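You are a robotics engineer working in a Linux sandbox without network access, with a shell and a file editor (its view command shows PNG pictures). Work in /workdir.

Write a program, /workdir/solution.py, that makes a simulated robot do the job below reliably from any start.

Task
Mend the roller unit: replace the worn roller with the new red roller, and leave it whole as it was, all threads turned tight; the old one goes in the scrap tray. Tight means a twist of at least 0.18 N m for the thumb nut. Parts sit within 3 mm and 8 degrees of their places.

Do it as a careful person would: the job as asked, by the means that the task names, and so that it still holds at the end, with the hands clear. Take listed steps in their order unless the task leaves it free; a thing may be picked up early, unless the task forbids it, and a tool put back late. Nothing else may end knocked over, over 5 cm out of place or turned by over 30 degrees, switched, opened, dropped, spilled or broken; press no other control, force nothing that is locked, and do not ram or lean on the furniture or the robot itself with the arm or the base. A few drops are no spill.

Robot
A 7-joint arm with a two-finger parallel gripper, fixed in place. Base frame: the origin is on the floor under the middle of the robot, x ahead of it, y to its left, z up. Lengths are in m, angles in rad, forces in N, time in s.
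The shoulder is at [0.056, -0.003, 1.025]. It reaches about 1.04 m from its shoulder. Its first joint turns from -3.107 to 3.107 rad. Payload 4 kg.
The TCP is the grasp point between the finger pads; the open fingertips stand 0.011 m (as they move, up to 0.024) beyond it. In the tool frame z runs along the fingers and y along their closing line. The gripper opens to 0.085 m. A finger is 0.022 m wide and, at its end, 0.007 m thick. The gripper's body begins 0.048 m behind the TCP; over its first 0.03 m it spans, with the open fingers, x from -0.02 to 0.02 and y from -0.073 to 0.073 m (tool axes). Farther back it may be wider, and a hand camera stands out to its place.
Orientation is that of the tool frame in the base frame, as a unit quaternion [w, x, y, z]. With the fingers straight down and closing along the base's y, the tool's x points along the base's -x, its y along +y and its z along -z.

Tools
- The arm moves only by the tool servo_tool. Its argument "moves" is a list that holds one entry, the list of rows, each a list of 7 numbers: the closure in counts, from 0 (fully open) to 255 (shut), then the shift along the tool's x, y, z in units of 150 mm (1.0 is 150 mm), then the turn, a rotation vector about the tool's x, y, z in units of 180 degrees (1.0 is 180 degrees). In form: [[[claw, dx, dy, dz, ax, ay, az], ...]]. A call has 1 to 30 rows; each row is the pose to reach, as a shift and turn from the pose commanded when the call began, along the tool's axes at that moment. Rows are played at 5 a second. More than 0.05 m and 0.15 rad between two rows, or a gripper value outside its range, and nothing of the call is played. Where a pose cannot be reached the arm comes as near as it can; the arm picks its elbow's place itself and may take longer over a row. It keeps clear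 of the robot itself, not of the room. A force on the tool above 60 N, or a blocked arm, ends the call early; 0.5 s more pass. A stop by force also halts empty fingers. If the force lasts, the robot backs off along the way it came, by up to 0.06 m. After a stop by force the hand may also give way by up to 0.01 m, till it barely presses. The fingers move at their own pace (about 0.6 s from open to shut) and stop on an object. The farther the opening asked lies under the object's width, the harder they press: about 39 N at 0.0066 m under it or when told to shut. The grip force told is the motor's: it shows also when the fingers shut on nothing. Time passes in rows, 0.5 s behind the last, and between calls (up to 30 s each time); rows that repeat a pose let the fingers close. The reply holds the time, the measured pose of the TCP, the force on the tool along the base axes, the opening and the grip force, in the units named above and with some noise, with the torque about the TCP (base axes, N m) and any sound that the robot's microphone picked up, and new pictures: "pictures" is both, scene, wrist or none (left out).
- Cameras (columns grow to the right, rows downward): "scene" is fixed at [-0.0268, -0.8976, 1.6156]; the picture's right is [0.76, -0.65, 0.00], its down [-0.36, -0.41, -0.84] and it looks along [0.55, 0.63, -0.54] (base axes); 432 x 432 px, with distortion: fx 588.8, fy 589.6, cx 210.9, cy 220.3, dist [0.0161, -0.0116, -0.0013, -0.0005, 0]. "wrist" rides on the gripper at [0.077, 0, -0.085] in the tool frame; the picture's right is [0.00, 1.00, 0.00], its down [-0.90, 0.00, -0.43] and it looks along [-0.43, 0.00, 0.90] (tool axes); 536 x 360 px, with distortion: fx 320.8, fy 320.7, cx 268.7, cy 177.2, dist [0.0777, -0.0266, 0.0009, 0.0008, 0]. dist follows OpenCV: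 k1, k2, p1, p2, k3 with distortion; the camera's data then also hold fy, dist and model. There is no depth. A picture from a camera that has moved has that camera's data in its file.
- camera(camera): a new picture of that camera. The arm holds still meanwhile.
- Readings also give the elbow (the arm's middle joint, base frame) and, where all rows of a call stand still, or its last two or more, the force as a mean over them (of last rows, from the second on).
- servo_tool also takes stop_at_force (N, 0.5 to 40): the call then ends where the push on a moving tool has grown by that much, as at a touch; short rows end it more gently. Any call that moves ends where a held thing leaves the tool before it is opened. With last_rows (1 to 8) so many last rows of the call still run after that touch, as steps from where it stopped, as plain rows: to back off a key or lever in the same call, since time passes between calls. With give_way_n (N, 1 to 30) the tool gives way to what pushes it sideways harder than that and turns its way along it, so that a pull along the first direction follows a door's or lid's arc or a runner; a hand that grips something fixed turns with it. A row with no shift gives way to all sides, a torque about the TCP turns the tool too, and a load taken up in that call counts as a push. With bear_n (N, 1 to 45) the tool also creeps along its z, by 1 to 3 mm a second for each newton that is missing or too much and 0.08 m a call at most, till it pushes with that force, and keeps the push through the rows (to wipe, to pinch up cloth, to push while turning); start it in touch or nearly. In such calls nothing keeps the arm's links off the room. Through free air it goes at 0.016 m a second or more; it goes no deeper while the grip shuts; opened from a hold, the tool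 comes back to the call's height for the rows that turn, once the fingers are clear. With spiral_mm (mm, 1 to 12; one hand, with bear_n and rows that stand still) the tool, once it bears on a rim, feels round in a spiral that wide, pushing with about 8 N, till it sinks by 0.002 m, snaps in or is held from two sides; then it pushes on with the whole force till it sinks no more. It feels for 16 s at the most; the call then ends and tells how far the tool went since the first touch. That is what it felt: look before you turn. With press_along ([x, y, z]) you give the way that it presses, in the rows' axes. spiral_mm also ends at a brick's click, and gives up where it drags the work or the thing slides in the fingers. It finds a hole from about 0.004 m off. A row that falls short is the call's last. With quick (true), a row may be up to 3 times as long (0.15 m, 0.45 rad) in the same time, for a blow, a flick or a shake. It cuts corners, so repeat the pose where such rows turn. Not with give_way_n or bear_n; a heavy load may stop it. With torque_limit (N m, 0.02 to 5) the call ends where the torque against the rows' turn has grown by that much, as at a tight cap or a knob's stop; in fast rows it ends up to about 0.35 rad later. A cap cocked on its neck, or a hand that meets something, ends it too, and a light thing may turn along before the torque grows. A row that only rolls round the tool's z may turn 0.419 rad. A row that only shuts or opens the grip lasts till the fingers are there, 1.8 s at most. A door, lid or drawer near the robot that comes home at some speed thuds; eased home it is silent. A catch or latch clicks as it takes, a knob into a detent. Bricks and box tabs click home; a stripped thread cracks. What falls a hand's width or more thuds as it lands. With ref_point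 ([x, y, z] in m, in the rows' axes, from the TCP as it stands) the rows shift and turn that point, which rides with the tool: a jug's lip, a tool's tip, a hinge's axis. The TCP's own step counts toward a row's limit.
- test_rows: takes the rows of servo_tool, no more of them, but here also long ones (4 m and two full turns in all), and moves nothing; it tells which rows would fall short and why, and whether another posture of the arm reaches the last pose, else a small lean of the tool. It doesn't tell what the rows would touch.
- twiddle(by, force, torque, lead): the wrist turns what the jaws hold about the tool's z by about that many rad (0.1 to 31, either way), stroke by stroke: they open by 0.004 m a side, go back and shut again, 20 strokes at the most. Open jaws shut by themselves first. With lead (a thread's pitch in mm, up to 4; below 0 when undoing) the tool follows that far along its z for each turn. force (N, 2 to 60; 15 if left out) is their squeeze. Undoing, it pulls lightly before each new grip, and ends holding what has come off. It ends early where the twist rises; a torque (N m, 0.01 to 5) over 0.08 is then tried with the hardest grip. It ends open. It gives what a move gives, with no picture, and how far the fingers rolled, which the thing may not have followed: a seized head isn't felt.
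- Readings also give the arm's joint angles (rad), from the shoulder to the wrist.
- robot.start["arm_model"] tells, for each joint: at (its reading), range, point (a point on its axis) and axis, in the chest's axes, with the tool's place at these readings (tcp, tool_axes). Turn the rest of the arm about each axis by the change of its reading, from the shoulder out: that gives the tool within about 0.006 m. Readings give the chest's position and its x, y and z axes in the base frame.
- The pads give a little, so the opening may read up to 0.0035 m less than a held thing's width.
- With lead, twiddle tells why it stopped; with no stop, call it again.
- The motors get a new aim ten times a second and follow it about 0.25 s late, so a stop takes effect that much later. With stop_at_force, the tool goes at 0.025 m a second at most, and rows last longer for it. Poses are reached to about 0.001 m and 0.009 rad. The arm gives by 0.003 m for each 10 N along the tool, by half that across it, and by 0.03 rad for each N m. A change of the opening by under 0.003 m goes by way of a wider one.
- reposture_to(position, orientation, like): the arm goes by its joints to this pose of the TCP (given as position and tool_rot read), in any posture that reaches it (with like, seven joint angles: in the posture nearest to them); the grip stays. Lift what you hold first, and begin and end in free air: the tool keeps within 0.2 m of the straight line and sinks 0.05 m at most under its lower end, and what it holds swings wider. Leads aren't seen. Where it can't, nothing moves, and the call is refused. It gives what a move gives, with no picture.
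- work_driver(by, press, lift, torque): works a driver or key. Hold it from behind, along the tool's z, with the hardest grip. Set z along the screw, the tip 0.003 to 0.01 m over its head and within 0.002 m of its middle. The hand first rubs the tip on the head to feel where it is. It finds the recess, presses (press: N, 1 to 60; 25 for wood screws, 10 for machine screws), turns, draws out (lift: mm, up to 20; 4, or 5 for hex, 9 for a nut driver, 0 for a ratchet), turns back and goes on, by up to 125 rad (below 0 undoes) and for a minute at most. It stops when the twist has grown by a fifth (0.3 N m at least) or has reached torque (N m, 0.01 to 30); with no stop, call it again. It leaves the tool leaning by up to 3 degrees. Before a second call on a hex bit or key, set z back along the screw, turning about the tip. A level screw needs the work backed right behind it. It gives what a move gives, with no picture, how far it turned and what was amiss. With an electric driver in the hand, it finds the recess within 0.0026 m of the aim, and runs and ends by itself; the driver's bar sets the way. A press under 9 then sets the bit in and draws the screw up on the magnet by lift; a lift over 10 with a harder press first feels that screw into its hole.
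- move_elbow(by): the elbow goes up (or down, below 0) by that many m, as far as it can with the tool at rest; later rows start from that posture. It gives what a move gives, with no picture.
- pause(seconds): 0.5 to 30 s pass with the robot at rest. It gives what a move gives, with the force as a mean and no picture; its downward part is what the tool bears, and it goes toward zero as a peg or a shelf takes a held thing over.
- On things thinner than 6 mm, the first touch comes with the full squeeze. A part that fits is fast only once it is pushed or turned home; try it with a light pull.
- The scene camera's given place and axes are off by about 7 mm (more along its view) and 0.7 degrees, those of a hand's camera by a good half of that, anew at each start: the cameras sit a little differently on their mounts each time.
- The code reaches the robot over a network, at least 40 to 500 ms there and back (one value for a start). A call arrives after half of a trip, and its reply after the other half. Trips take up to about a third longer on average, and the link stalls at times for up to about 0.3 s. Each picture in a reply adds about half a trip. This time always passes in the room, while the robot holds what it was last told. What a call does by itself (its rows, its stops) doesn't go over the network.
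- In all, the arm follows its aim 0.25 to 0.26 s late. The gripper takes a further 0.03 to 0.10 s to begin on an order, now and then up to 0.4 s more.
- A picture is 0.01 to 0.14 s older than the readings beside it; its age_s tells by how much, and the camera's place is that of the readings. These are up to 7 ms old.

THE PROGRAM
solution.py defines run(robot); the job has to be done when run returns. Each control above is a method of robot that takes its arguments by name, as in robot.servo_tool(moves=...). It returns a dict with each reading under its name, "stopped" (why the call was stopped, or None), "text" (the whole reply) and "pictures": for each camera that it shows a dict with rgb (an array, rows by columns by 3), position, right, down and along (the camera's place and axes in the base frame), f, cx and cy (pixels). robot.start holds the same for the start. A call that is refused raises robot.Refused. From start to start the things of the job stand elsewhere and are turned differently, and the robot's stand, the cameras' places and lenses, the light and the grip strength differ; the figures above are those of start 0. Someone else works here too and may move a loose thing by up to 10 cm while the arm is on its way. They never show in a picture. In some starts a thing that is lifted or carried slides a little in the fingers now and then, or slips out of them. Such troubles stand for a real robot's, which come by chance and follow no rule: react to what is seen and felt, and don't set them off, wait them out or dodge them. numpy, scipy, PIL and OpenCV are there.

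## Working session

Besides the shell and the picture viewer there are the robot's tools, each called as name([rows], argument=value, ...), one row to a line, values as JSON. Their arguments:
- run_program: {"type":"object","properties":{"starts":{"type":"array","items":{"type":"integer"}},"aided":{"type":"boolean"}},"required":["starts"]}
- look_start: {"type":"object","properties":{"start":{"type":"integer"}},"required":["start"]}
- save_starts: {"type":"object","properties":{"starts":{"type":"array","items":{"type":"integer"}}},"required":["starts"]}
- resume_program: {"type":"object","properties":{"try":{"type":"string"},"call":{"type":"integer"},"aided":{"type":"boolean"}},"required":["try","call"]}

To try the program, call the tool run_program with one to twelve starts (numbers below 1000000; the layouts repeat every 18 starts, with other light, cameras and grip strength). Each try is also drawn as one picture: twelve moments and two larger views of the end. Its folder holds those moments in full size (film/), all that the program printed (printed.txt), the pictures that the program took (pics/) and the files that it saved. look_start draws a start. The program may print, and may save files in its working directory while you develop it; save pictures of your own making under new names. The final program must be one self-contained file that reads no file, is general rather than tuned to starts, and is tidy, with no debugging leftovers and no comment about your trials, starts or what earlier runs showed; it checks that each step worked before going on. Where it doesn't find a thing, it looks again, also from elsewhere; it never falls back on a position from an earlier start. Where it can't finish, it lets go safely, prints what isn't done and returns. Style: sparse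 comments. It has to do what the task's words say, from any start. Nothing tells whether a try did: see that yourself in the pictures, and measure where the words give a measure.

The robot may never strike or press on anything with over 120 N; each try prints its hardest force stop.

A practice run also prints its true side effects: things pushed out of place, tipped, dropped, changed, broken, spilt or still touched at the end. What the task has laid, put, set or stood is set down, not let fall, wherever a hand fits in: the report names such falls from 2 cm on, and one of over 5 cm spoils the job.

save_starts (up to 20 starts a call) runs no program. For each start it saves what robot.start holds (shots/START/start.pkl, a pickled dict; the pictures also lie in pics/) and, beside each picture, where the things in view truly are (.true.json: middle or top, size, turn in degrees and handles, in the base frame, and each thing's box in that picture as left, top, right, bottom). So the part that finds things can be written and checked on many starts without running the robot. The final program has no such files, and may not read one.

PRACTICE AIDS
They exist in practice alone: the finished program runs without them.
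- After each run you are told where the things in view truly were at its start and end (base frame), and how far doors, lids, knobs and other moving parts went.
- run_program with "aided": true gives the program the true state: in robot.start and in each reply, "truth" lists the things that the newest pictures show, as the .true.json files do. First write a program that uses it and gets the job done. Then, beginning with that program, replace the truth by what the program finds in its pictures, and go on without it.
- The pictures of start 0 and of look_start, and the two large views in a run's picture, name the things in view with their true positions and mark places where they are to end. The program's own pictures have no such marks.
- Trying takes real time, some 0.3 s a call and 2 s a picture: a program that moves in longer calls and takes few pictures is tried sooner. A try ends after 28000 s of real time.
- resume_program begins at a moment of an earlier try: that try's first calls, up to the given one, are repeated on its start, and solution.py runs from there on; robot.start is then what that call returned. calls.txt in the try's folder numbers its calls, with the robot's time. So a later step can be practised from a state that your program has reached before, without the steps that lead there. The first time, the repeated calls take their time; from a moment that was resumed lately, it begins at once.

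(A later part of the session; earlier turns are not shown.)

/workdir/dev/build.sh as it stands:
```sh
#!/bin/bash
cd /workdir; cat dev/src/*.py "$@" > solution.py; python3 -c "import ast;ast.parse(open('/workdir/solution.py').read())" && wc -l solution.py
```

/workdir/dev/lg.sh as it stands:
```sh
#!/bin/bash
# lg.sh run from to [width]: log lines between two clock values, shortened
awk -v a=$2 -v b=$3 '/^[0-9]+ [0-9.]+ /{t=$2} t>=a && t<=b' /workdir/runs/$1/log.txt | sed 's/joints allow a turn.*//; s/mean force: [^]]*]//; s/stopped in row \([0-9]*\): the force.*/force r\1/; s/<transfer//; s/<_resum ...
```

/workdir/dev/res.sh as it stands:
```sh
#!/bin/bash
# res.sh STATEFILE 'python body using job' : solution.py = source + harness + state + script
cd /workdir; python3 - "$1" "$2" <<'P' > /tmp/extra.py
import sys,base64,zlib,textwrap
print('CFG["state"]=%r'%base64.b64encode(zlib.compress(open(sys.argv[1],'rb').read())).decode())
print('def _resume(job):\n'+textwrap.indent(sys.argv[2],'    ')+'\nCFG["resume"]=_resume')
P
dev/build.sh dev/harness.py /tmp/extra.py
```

```bash
cd /workdir; dev/lg.sh 028_start1 355 425 230 | cut -c1-240
```

```text
134 355.7 travel<set_down<park 7  [0.6217, -0.1488, 0.894] yaw -1.476 tilt 0.003 J[-0.7 0.9 -0.9 1.2 0.7 1.3 1.5] F [0.7, 0.8, -1.0] gap 0.0002 30.3 
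## 356 call 134 right thumb nut: it slipped out of the fingers
135 357.4 fingers<spread<lookouts<search_small<locate 2  [0.6216, -0.1487, 0.894] yaw -1.476 tilt 0.003 J[-0.7 0.9 -0.9 1.2 0.7 1.3 1.5] F [-0.7, 0.9, -0.4] gap 0.0849 0.0 
136 363.0 travel<lookouts<search_small<locate 24  [0.6227, -0.1477, 0.9336] yaw 2.319 tilt 0.002 J[-0.4 0.8 -0.4 1.1 0.3 1.3 -0.7] F [0.0, -0.4, 0.6] gap 0.0849 0.1 
137 365.4 travel<lookouts<search_small<locate 8  [0.6213, -0.1484, 0.9399] yaw 1.574 tilt 0.004 J[-0.4 0.7 -0.2 1.1 0.1 1.3 -1.4] F [-0.4, 0.1, 0.2] gap 0.0849 0.0 
138 366.3 look<lookouts<search_small<locate 1  [0.6213, -0.1484, 0.9399] yaw 1.574 tilt 0.004 J[-0.4 0.7 -0.2 1.1 0.1 1.3 -1.4] F [0.8, 0.4, 0.1] gap 0.0849 0.1 
   PIC 014_lookouts
     ev sightings right thumb nut 0.74 [ 0.6612 -0.1343  0.849 ] h 0.000 up 1.00
139 371.1 fingers<spread<see_loose<search_small<locate 2  [0.6214, -0.1484, 0.9399] yaw 1.574 tilt 0.004 J[-0.4 0.7 -0.2 1.1 0.1 1.3 -1.4] F [0.7, -0.1, -0.2] gap 0.0406 0.0 
140 376.8 travel<see_loose<search_small<locate 24  [0.6527, -0.1382, 0.9133] yaw -2.215 tilt 0.004 J[-0.5 0.9 -0.7 1.0 0.6 1.4 0.8] F [-0.7, 1.1, -0.3] gap 0.0406 0.1 
141 378.9 travel<see_loose<search_small<locate 7  [0.6608, -0.1344, 0.9066] yaw -1.568 tilt 0.004 J[-0.5 1.0 -0.9 1.0 0.7 1.4 1.4] F [0.4, -0.1, 0.1] gap 0.0406 0.1 
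142 379.8 look<see_loose<search_small<locate 1  [0.6609, -0.1343, 0.9066] yaw -1.569 tilt 0.004 J[-0.5 1.0 -0.9 1.0 0.7 1.4 1.4] F [0.3, -0.5, -1.0] gap 0.0406 0.1 
   PIC 015_see_loose
     ev see_loose right thumb nut 0.38 [ 0.6605 -0.1347  0.849 ] h -0.052 up 1.00
     ev sightings right thumb nut 0.28 [ 0.662  -0.1316  0.849 ] h 0.001 up 1.00
     ev sightings right thumb nut 0.72 [ 0.6597 -0.1414  0.849 ] h 0.000 up 1.00
143 382.2 travel<close_on<pick 4  [0.6603, -0.1408, 0.8972] yaw -1.569 tilt 0.004 J[-0.6 1.0 -0.9 1.0 0.7 1.4 1.4] F [-0.4, 0.6, -0.5] gap 0.0406 0.0 
144 383.9 feel<close_on<pick 5 {'saf': 6} [0.6602, -0.1411, 0.8779] yaw -1.568 tilt 0.004 J[-0.6 1.0 -0.8 1.0 0.7 1.4 1.4] F [0.5, 0.6, 0.1] gap 0.0406 0.1 
145 384.9 settle<close_on<pick 1  [0.6602, -0.141, 0.8768] yaw -1.568 tilt 0.004 J[-0.6 1.0 -0.8 1.0 0.7 1.4 1.4] F [-0.2, 0.4, -0.5] gap 0.0406 0.0 
146 386.2 fingers<close_on<pick 2  [0.6601, -0.1403, 0.8764] yaw -1.568 tilt 0.004 J[-0.6 1.0 -0.8 1.0 0.7 1.3 1.4] F [1.3, 2.8, -0.3] gap 0.0264 38.2 
147 387.6 feel<lift<pick 6 {'saf': 8} [0.6601, -0.1403, 0.8764] yaw -1.568 tilt 0.004 J[-0.6 1.0 -0.8 1.0 0.7 1.3 1.4] F [0.4, 1.5, 0.1] gap 0.0264 37.9 STOP force r3
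148 389.2 feel<lift<pick 6 {'saf': 12} [0.6601, -0.1403, 0.8764] yaw -1.568 tilt 0.006 J[-0.6 1.0 -0.8 1.0 0.7 1.3 1.4] F [2.6, 0.0, 0.2] gap 0.0264 38.0 STOP force r4
149 390.9 feel<lift<pick 6 {'saf': 16} [0.6601, -0.1403, 0.8764] yaw -1.568 tilt 0.004 J[-0.6 1.0 -0.8 1.0 0.7 1.3 1.4] F [0.6, -0.4, 0.4] gap 0.0264 37.8 STOP force r5
150 391.9 feel<lift<pick 1 {'saf': 5} [0.6601, -0.1403, 0.8764] yaw -1.568 tilt 0.004 J[-0.6 1.0 -0.8 1.0 0.7 1.3 1.4] F [0.1, -0.3, -1.0] gap 0.0264 37.8 
151 393.2 fingers<lift<pick 2  [0.6601, -0.1402, 0.8764] yaw -1.568 tilt 0.004 J[-0.6 1.0 -0.8 1.0 0.7 1.3 1.4] F [0.2, 0.6, -0.5] gap 0.0384 0.0 
## 393 call 151 right thumb nut: it does not lift off
152 395.0 fingers<spread<see_on_studs<locate 2  [0.6602, -0.1402, 0.8765] yaw -1.568 tilt 0.004 J[-0.6 1.0 -0.8 1.0 0.7 1.3 1.4] F [-0.1, 0.0, -0.6] gap 0.0404 0.1 
153 400.6 travel<see_on_studs<locate 24  [0.6588, -0.1383, 0.9069] yaw 2.221 tilt 0.002 J[-0.4 0.9 -0.3 1.0 0.3 1.3 -0.8] F [-0.6, -0.2, 0.6] gap 0.0404 0.0 
154 402.8 travel<see_on_studs<locate 7  [0.6601, -0.1378, 0.9122] yaw 1.578 tilt 0.003 J[-0.3 0.8 -0.2 1.0 0.1 1.3 -1.4] F [-0.6, -0.2, 0.3] gap 0.0404 0.0 
155 403.8 look<see_on_studs<locate 1  [0.66, -0.1379, 0.9119] yaw 1.579 tilt 0.000 J[-0.3 0.8 -0.2 1.0 0.1 1.3 -1.4] F [0.4, 0.0, -0.7] gap 0.0404 0.0 
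   PIC 016_see_on_studs
     ev see_on_studs right thumb nut 0.89 [ 0.6599 -0.1374  0.8545] h 1.573 up 1.00
156 406.3 travel<close_on<unscrew<pick 8  [0.6601, -0.1378, 0.9017] yaw 1.021 tilt 0.006 J[-0.2 0.9 -0.1 1.0 0.0 1.3 -1.9] F [0.8, -1.1, 0.2] gap 0.0404 0.1 
157 408.0 feel<close_on<unscrew<pick 5 {'saf': 6} [0.6609, -0.1367, 0.8822] yaw 1.021 tilt 0.006 J[-0.2 0.9 -0.1 1.0 0.0 1.2 -1.9] F [-0.7, -0.5, 0.0] gap 0.0404 0.1 
158 409.0 settle<close_on<unscrew<pick 1  [0.6605, -0.1382, 0.883] yaw 1.022 tilt 0.006 J[-0.3 0.9 -0.1 1.0 0.0 1.2 -1.9] F [-0.8, 0.9, -0.1] gap 0.0404 0.1 
159 410.4 fingers<close_on<unscrew<pick 2  [0.6601, -0.1379, 0.8831] yaw 1.022 tilt 0.006 J[-0.3 0.9 -0.1 1.0 0.0 1.2 -1.9] F [1.1, -0.6, 0.0] gap 0.0272 37.8 
160 414.7 roll<unscrew<pick 10  [0.6605, -0.1393, 0.8841] yaw -1.469 tilt 0.003 J[-0.6 1.1 -1.2 1.0 1.0 1.5 1.4] F [0.6, 1.0, 0.3] gap 0.0269 37.8 
161 416.3 feel<nut_comes_away<unscrew<pick 10 {'saf': 6} [0.6605, -0.1393, 0.8844] yaw -1.468 tilt 0.004 J[-0.6 1.1 -1.2 1.0 1.0 1.5 1.4] F [0.2, -1.0, -0.5] gap 0.0269 38.0 STOP force r4
162 420.6 roll<wind_back<unscrew<pick 11  [0.6605, -0.1393, 0.8844] yaw 1.022 tilt 0.006 J[0.1 1.0 0.8 1.1 -0.7 1.4 -1.5] F [0.2, 1.1, -0.2] gap 0.0385 0.1 
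163 421.6 wind_back<unscrew<pick 1  [0.6594, -0.1379, 0.8826] yaw 1.027 tilt 0.002 J[0.1 1.0 0.8 1.1 -0.7 1.4 -1.5] F [0.1, -0.7, 0.8] gap 0.0385 0.1 
```

```bash
cd /workdir; grep -E "PIC 08[3-6]" runs/028_start15/log.txt | tr ';' '\n' | grep -E "PIC|guard" | cut -c1-120; grep -E "PIC 0(48|49|50|51|52)" runs/028_start17/log.txt | tr ';' '\n' | grep -E "PIC|plate" | cut -c1-120; dev/res.sh runs/028_start10/state_0126.st 'for name, step in job.steps()[2:4]:
    step(); print("done:", name)
print("ok")'
```

```text
   PIC 083_see_on_studs red roller [0.66, -0.006, 0.791] y59.0 t180
 finger guard [0.451, -0.049, 0.75] y-90.0 t0
   PIC 084_see_loose red roller [0.66, -0.006, 0.791] y59.0 t180
 finger guard [0.451, -0.049, 0.75] y-90.0 t0
   PIC 085_see_loose red roller [0.66, -0.006, 0.791] y59.0 t180
 finger guard [0.411, -0.009, 0.75] y-90.0 t0
   PIC 086_lookouts red roller [0.66, -0.006, 0.791] y59.0 t180
 finger guard [0.411, -0.009, 0.75] y-90.0 t0
   PIC 048_lookouts red roller [0.522, -0.375, 0.765] y-32.0 t0
 top plate [0.563, -0.1, 0.748] y-90.0 t0
   PIC 049_lookouts red roller [0.522, -0.375, 0.765] y-32.0 t0
 top plate [0.563, -0.1, 0.748] y-90.0 t0
   PIC 050_lookouts red roller [0.522, -0.375, 0.765] y-32.0 t0
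 top plate [0.563, -0.1, 0.748] y-90.0 t0
   PIC 051_see_loose red roller [0.522, -0.375, 0.765] y-32.0 t0
 top plate [0.541, -0.118, 0.748] y-89.0 t0
   PIC 052_see_loose red roller [0.522, -0.375, 0.765] y-32.0 t0
 top plate [0.541, -0.118, 0.748] y-89.0 t0
1919 solution.py
```

resume_program(try="028_start10", call=126, aided=true)

```text
start 10: the program ran to its end; ended at 510 s after 74 calls; force stops 0; side effects: none; picture: runs/029_start10/film.png
truly, at the start (base frame, m): red roller middle [0.77, 0.051, 0.765], turned -84.0 degrees; knurled roller middle [0.71, 0.0, 0.791], turned -90.0 degrees; guide roller middle [0.71, -0.044, 0.791], turned -90.0 degrees; top plate middle [0.71, 0.0, 0.834], turned -90.0 degrees; finger guard middle [0.71, 0.0, 0.855], turned -90.0 degrees; spacer sleeve middle [0.71, 0.088, 0.838], turned -90.0 degrees; spacer sleeve middle [0.71, -0.088, 0.838], turned -90.0 degrees; thumb nut middle [0.71, 0.088, 0.857], turned -90.0 degrees; thumb nut middle [0.71, -0.088, 0.857], turned -90.0 degrees; worn roller middle [0.71, 0.044, 0.791], turned -90.0 degrees; unit scrap top [0.62, 0.264, 0.744], turned -127.0 degrees
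truly, at the end (base frame, m): red roller middle [0.77, 0.051, 0.765], turned -84.0 degrees; knurled roller middle [0.71, 0.0, 0.791], turned -90.0 degrees; guide roller middle [0.71, -0.044, 0.791], turned -90.0 degrees; top plate middle [0.71, 0.0, 0.834], turned -90.0 degrees; finger guard middle [0.55, 0.001, 0.75], turned -90.0 degrees; spacer sleeve middle [0.71, 0.088, 0.838], turned -90.0 degrees; spacer sleeve middle [0.71, -0.088, 0.838], turned -90.0 degrees; thumb nut middle [0.499, 0.097, 0.748], turned -71.0 degrees; thumb nut middle [0.525, -0.142, 0.748], turned -88.0 degrees; worn roller middle [0.71, 0.044, 0.791], turned -90.0 degrees; unit scrap top [0.62, 0.264, 0.744], turned -127.0 degrees; scrap tray middle [0.62, 0.264, 0.759], turned -127.0 degrees; roller unit leaflet middle [0.976, -0.045, 0.873], turned -76.0 degrees
510 ok
clock 510 calls 74 pics 4
```

```bash
cd /workdir; dev/lg.sh 029_start10 0 350 200 | head -8; dev/res.sh runs/028_start11/state_0289.st 'job.transfer(job.plate, job.is_aside, job.park)
print("ok")'; grep -n "^##" runs/028_start11/log.txt | sed -n '/DROP top/,$p' | cut -c1-150;  grep -n "^##" runs/028_start16/log.txt | sed -n '/DROP top/,$p' | cut -c1-150
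```

```text
1 320.0 feel<rise<limber_up<travel<see_on_studs 24 {'saf': 20} [0.4989, 0.0973, 0.94] yaw -1.574 tilt 0.002 J[0.9 0.6 1.1 1.7 2.5 -1.2 -1.2] F [-0.2, -0.3, -0.3] gap 0.0403 0.0 
2 325.4 feel<rise<limber_up<travel<see_on_studs 24 {'saf': 20} [0.4982, 0.0965, 1.0601] yaw -1.574 tilt 0.003 J[0.9 0.5 1.2 1.4 2.7 -1.5 -1.3] F [0.2, 0.4, 0.3] gap 0.0403 0.1 
3 328.4 feel<rise<limber_up<travel<see_on_studs 12 {'saf': 20} [0.4982, 0.0976, 1.1197] yaw -1.574 tilt 0.003 J[0.9 0.5 1.2 1.3 2.7 -1.7 -1.4] F [-0.5, -0.4, 0.5] gap 0.0403 0.0 
4 342.9 unfold<limber_up<travel<see_on_studs<locate reposture_to {'position': [0.52, 0.0, 1.1200398970166856], 'orientation': [0.0, -0.7071067811865475, 0.7071067811865475, 0.0]} [0.5203, 0.0001, 1.12
5 346.1 travel<see_on_studs<locate 13  [0.7086, -0.0893, 0.9124] yaw 1.562 tilt 0.006 J[-0.1 1.0 0.1 0.8 -0.1 1.4 -1.4] F [0.7, 0.1, 0.2] gap 0.0403 0.0 
6 346.9 look<see_on_studs<locate 1  [0.7083, -0.089, 0.9128] yaw 1.564 tilt 0.006 J[-0.1 1.0 0.1 0.8 -0.1 1.4 -1.4] F [-0.3, 0.4, 0.9] gap 0.0403 0.1 
   PIC 001_see_on_studs
     ev see_on_studs right thumb nut 0.91 [ 0.7099 -0.0874  0.8487] h 1.571 up 1.00
1918 solution.py
491:## DROP top plate row 2 of 20
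493:## 779 call 289 top plate: it slipped out of the fingers
512:## 819 call 303 Stopped: there is no room for the top plate
513:## 819 call 303 Not done: take off the top plate; tell which roller is worn; take off the thrust collar; put the worn roller in the scrap tray; fi
352:## DROP top plate row 2 of 18
354:## 515 call 213 top plate: it slipped out of the fingers
373:## 550 call 227 Stopped: there is no room for the top plate
374:## 550 call 227 Not done: take off the top plate; tell which roller is worn; take off the thrust collar; put the worn roller in the scrap tray; fi
```

resume_program(try="028_start11", call=289, aided=true)

```text
start 11: the program ran to its end; ended at 967 s after 54 calls; force stops 0; side effects: none; picture: runs/030_start11/film.png
truly, at the start (base frame, m): red roller middle [0.65, -0.098, 0.765], turned 138.0 degrees; knurled roller middle [0.56, -0.15, 0.791], turned -90.0 degrees; guide roller middle [0.56, -0.194, 0.791], turned -90.0 degrees; top plate middle [0.56, -0.15, 0.834], turned -90.0 degrees; finger guard middle [0.56, -0.15, 0.855], turned -90.0 degrees; thumb nut middle [0.56, -0.062, 0.857], turned -90.0 degrees; thumb nut middle [0.56, -0.238, 0.857], turned -90.0 degrees; worn roller middle [0.56, -0.106, 0.791], turned -90.0 degrees; unit scrap top [0.468, 0.118, 0.744], turned -121.0 degrees
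truly, at the end (base frame, m): red roller middle [0.65, -0.098, 0.765], turned 138.0 degrees; knurled roller middle [0.56, -0.15, 0.791], turned -90.0 degrees; guide roller middle [0.56, -0.194, 0.791], turned -90.0 degrees; thrust collar middle [0.56, -0.106, 0.82], turned -90.0 degrees; thrust collar middle [0.56, -0.15, 0.82], turned -90.0 degrees; thrust collar middle [0.56, -0.194, 0.82], turned -90.0 degrees; top plate middle [0.658, 0.06, 0.748], turned 105.0 degrees; finger guard middle [0.35, -0.15, 0.75], turned -90.0 degrees; spacer sleeve middle [0.434, -0.014, 0.747], turned -92.0 degrees; spacer sleeve middle [0.432, -0.265, 0.747], turned 16.0 degrees; thumb nut middle [0.374, -0.009, 0.748], turned -95.0 degrees; thumb nut middle [0.375, -0.291, 0.748], turned -69.0 degrees; worn roller middle [0.56, -0.106, 0.791], turned -90.0 degrees; unit scrap top [0.468, 0.118, 0.744], turned -121.0 degrees; scrap tray middle [0.468, 0.118, 0.759], turned -121.0 degrees; roller unit leaflet middle [0.846, -0.205, 0.873], turned -101.0 degrees
967 ok
clock 967 calls 54 pics 11
```

```bash
cd /workdir; ls runs | tail -3; dev/lg.sh 030_start11 0 2000 170 | grep -v PIC | cut -c1-170 | tail -45; dev/res.sh runs/028_start16/state_0213.st 'job.transfer(job.plate, job.is_aside, job.park)
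print("ok")'
```

```text
028_start2
029_start10
030_start11
14 817.3 look<lookouts<search_long<locate 1  [0.56, -0.1498, 0.9594] yaw -1.568 tilt 0.002 J[-0.3 0.6 -0.0 1.4 0.0 1.2 1.9] F [-0.5, -0.3, -0.1] gap 0.0854 0.1 
     ev tumbled top plate 0.94 [ 0.4265 -0.1688  0.75  ] h 1.567 tilt 177
15 823.7 fingers<spread<close_on<pick<stand_up 2  [0.56, -0.1498, 0.9594] yaw -1.568 tilt 0.002 J[-0.3 0.6 -0.0 1.4 0.0 1.2 1.9] F [0.1, 0.7, -0.5] gap 0.0705 0.1 
16 829.5 travel<close_on<pick<stand_up 24  [0.4537, -0.1656, 0.8151] yaw 2.219 tilt 0.010 J[0.0 0.6 0.6 1.9 -0.5 0.7 -0.0] F [0.2, -0.2, -0.1] gap 0.0705 0.0 
17 831.9 travel<close_on<pick<stand_up 7  [0.4268, -0.1699, 0.8135] yaw 1.565 tilt 0.016 J[0.1 0.7 0.8 2.0 -0.6 0.7 -0.5] F [1.0, -0.8, -0.8] gap 0.0705 0.0 
18 835.5 feel<close_on<pick<stand_up 12 {'saf': 6} [0.4264, -0.1708, 0.7668] yaw 1.568 tilt 0.016 J[0.0 0.7 0.7 2.0 -0.8 0.6 -0.4] F [0.9, 0.0, 0.3] gap 0.0705 0.0 
19 836.7 settle<close_on<pick<stand_up 1  [0.4264, -0.1705, 0.7661] yaw 1.568 tilt 0.016 J[0.0 0.7 0.7 2.0 -0.8 0.6 -0.4] F [-0.3, 1.0, 0.8] gap 0.0705 0.1 
20 838.2 fingers<close_on<pick<stand_up 2  [0.4265, -0.1705, 0.7661] yaw 1.568 tilt 0.016 J[0.0 0.7 0.7 2.0 -0.8 0.6 -0.4] F [-0.7, 0.2, 0.4] gap 0.0558 31.9 
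21 840.4 feel<lift<pick<stand_up 6 {'saf': 8} [0.4262, -0.1699, 0.7862] yaw 1.568 tilt 0.016 J[0.1 0.7 0.7 2.0 -0.7 0.7 -0.5] F [-1.1, 0.5, -2.0] gap 0.0558 31.5 
22 870.6 travel<set_down<park<stand_up 24  [0.6559, 0.0719, 0.8232] yaw 1.832 tilt 0.003 J[0.4 1.0 0.7 1.2 -0.6 1.2 -1.0] F [0.1, 1.2, -1.6] gap 0.0558 31.8 
23 871.8 travel<set_down<park<stand_up 1  [0.6558, 0.0717, 0.8228] yaw 1.832 tilt 0.003 J[0.4 1.0 0.7 1.2 -0.6 1.2 -1.0] F [0.1, 0.1, -1.8] gap 0.0558 31.6 
24 875.3 feel<lower<set_down<park<stand_up 13 {'saf': 4} [0.6555, 0.0732, 0.7735] yaw 1.832 tilt 0.003 J[0.4 1.0 0.7 1.2 -0.6 1.1 -1.0] F [0.0, 0.4, -1.3] gap 0.0558 31.8
25 877.9 feel<lower<set_down<park<stand_up 12 {'saf': 3} [0.6557, 0.0725, 0.7654] yaw 1.832 tilt 0.002 J[0.4 1.0 0.7 1.3 -0.6 1.1 -1.0] F [0.1, -0.4, -1.3] gap 0.0558 31.
26 879.6 fingers<let_go<set_down<park<stand_up 2  [0.6552, 0.0732, 0.7656] yaw 1.832 tilt 0.003 J[0.4 1.0 0.7 1.3 -0.6 1.1 -1.0] F [0.2, -0.3, 0.8] gap 0.0674 0.0 
27 881.8 feel<let_go<set_down<park<stand_up 6 {'saf': 20} [0.6546, 0.0744, 0.7914] yaw 1.832 tilt 0.003 J[0.4 1.0 0.7 1.2 -0.6 1.1 -1.0] F [-0.6, -0.4, -0.7] gap 0.0674 0
28 883.4 fingers<spread<lookouts<search_long<locate 2  [0.6546, 0.0745, 0.7913] yaw 1.832 tilt 0.003 J[0.4 1.0 0.7 1.2 -0.6 1.1 -1.0] F [-0.6, 0.6, 0.3] gap 0.0851 0.1 
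29 886.1 travel<lookouts<search_long<locate 8  [0.6555, 0.076, 0.9587] yaw 1.574 tilt 0.003 J[0.5 0.8 0.8 1.0 -0.6 1.5 -1.4] F [0.8, 0.7, -0.5] gap 0.0851 0.1 
30 887.3 look<lookouts<search_long<locate 1  [0.6555, 0.076, 0.9585] yaw 1.574 tilt 0.003 J[0.5 0.8 0.8 1.0 -0.6 1.5 -1.4] F [0.4, 0.1, -0.3] gap 0.0851 0.0 
31 892.1 travel<lookouts<search_long<locate 17  [0.6542, 0.0748, 0.9597] yaw -3.138 tilt 0.003 J[0.3 0.8 0.4 1.0 -0.3 1.4 0.1] F [0.6, 0.1, 0.3] gap 0.0851 0.1 
32 893.3 look<lookouts<search_long<locate 1  [0.6541, 0.0748, 0.9598] yaw -3.140 tilt 0.003 J[0.3 0.8 0.4 1.0 -0.3 1.4 0.1] F [0.9, 0.0, -0.8] gap 0.0851 0.0 
33 898.1 travel<lookouts<search_long<locate 17  [0.655, 0.0739, 0.96] yaw -1.572 tilt 0.007 J[0.2 0.8 0.1 1.0 -0.1 1.4 1.5] F [0.8, 0.4, 0.3] gap 0.0851 0.1 
34 899.3 look<lookouts<search_long<locate 1  [0.655, 0.0739, 0.9599] yaw -1.574 tilt 0.007 J[0.2 0.8 0.1 1.0 -0.1 1.4 1.5] F [-0.5, 0.8, -0.8] gap 0.0851 0.0 
     ev tumbled top plate 0.98 [0.6545 0.0745 0.7492] h -1.308 tilt 179
35 905.1 fingers<spread<close_on<stand_up 2  [0.655, 0.0739, 0.96] yaw -1.565 tilt 0.006 J[0.2 0.8 0.1 1.0 -0.1 1.4 1.5] F [-0.5, 0.5, 0.4] gap 0.0703 0.1 
36 911.0 travel<close_on<stand_up 24  [0.6364, 0.1404, 0.821] yaw 2.585 tilt 0.004 J[0.5 0.9 0.6 1.3 -0.5 1.1 -0.5] F [0.5, -0.5, 0.2] gap 0.0703 0.1 
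37 915.6 travel<close_on<stand_up 18  [0.6305, 0.165, 0.8167] yaw 1.835 tilt 0.959 J[1.1 1.4 1.1 1.0 -0.2 1.3 -1.7] F [0.1, 0.1, 0.4] gap 0.0703 0.0 
38 919.4 feel<close_on<stand_up 14 {'saf': 6} [0.6304, 0.1645, 0.7633] yaw 1.834 tilt 0.956 J[1.1 1.5 1.1 1.0 -0.3 1.3 -1.8] F [-0.3, 0.7, -0.2] gap 0.0703 0.0 
39 921.1 fingers<close_on<stand_up 2  [0.6304, 0.1642, 0.7634] yaw 1.834 tilt 0.956 J[1.1 1.5 1.1 1.0 -0.3 1.3 -1.8] F [0.1, 0.0, -0.2] gap 0.0561 32.2 
40 923.3 feel<lift<stand_up 6 {'saf': 8} [0.6308, 0.1641, 0.7836] yaw 1.834 tilt 0.950 J[1.1 1.5 1.1 1.0 -0.2 1.3 -1.8] F [-0.2, 0.0, -0.3] gap 0.0561 31.8 
41 928.9 stand_up 23  [0.6522, 0.0813, 0.9423] yaw 1.835 tilt 1.123 J[-0.2 1.2 0.2 0.7 -1.1 1.9 -1.0] F [0.7, 0.3, -0.9] gap 0.0561 32.1 
42 930.7 feel<lower<stand_up 4 {'saf': 4} [0.6518, 0.0822, 0.9257] yaw 1.837 tilt 1.141 J[-0.2 1.2 0.2 0.7 -1.1 1.9 -1.0] F [-0.7, 0.7, -1.7] gap 0.0561 31.9 
43 934.3 feel<lower<stand_up 13 {'saf': 3} [0.6536, 0.0825, 0.9073] yaw 1.831 tilt 1.132 J[-0.2 1.3 0.2 0.7 -1.1 1.9 -0.9] F [0.8, -0.3, -2.0] gap 0.0561 32.1 
44 940.0 stand_up 24 {'saf': 15} [0.6736, 0.0032, 0.8325] yaw 1.830 tilt 0.456 J[-0.0 1.1 0.5 0.9 -0.8 1.5 -0.8] F [-0.5, 0.4, 0.2] gap 0.0561 31.8 
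45 944.4 stand_up 16 {'saf': 15} [0.6789, -0.0184, 0.763] yaw 1.832 tilt 0.002 J[0.3 1.1 0.7 1.2 -0.6 1.1 -0.9] F [1.2, -0.3, 0.1] gap 0.0561 31.1 
46 946.5 fingers<let_go<stand_up 2  [0.6788, -0.0181, 0.7629] yaw 1.832 tilt 0.000 J[0.3 1.1 0.7 1.2 -0.6 1.1 -0.9] F [-0.2, -0.7, -0.2] gap 0.0677 0.0 
47 948.8 feel<let_go<stand_up 6 {'saf': 20} [0.6787, -0.0179, 0.7898] yaw 1.832 tilt 0.000 J[0.3 1.0 0.7 1.1 -0.6 1.1 -0.9] F [0.1, -0.1, 0.1] gap 0.0677 0.1 
48 950.3 fingers<spread<lookouts<search_long<locate 2  [0.6786, -0.018, 0.7897] yaw 1.832 tilt 0.000 J[0.3 1.0 0.7 1.1 -0.6 1.1 -0.9] F [0.3, -0.1, -0.9] gap 0.0852 0.1 
49 953.7 travel<lookouts<search_long<locate 12  [0.653, 0.0751, 0.9607] yaw 1.571 tilt 0.004 J[0.5 0.8 0.8 1.0 -0.6 1.5 -1.4] F [0.2, -0.1, -0.8] gap 0.0852 0.0 
50 954.9 look<lookouts<search_long<locate 1  [0.6531, 0.0749, 0.9604] yaw 1.571 tilt 0.004 J[0.5 0.8 0.8 1.0 -0.6 1.5 -1.4] F [0.5, 0.4, -0.2] gap 0.0852 0.1 
51 959.7 travel<lookouts<search_long<locate 17  [0.6555, 0.0738, 0.9598] yaw -3.138 tilt 0.002 J[0.3 0.8 0.5 1.0 -0.3 1.4 0.1] F [-0.2, 0.5, -0.4] gap 0.0852 0.0 
52 960.8 look<lookouts<search_long<locate 1  [0.6554, 0.074, 0.9597] yaw -3.140 tilt 0.002 J[0.3 0.8 0.5 1.0 -0.3 1.4 0.1] F [-1.3, 0.1, -0.5] gap 0.0852 0.0 
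53 965.5 travel<lookouts<search_long<locate 17  [0.6542, 0.0743, 0.9592] yaw -1.571 tilt 0.004 J[0.2 0.8 0.1 1.0 -0.1 1.4 1.5] F [0.1, -0.1, -0.3] gap 0.0852 0.0 
54 966.7 look<lookouts<search_long<locate 1  [0.6542, 0.0743, 0.9591] yaw -1.574 tilt 0.004 J[0.2 0.8 0.1 1.0 -0.1 1.4 1.5] F [0.2, 0.0, 0.0] gap 0.0852 0.0 
     ev tumbled top plate 0.89 [0.6579 0.0598 0.7491] h -1.309 tilt 0
## 967 call 54 ok
1918 solution.py
```

View /workdir/runs/030_start11/film.png

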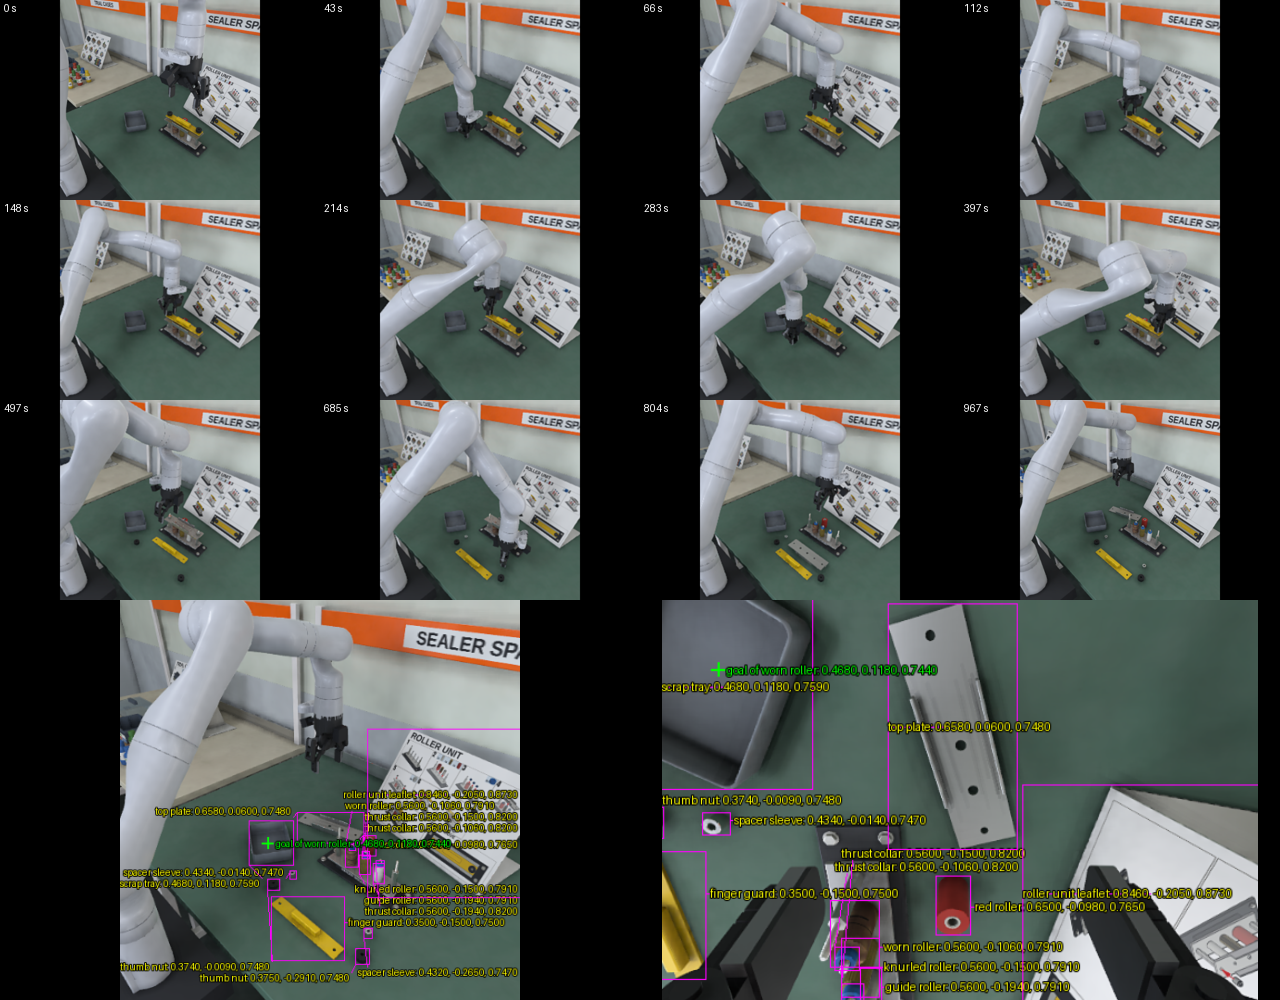

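```bash
cd /workdir; dev/build.sh; awk 'length>120' solution.py | wc -l; python3 -m pyflakes solution.py 2>&1 | head; grep -n "harness\|truth\|open(" solution.py; cp solution.py dev/clean_v5.py
```

```text
1820 solution.py
0
python3.13: No module named pyflakes
```

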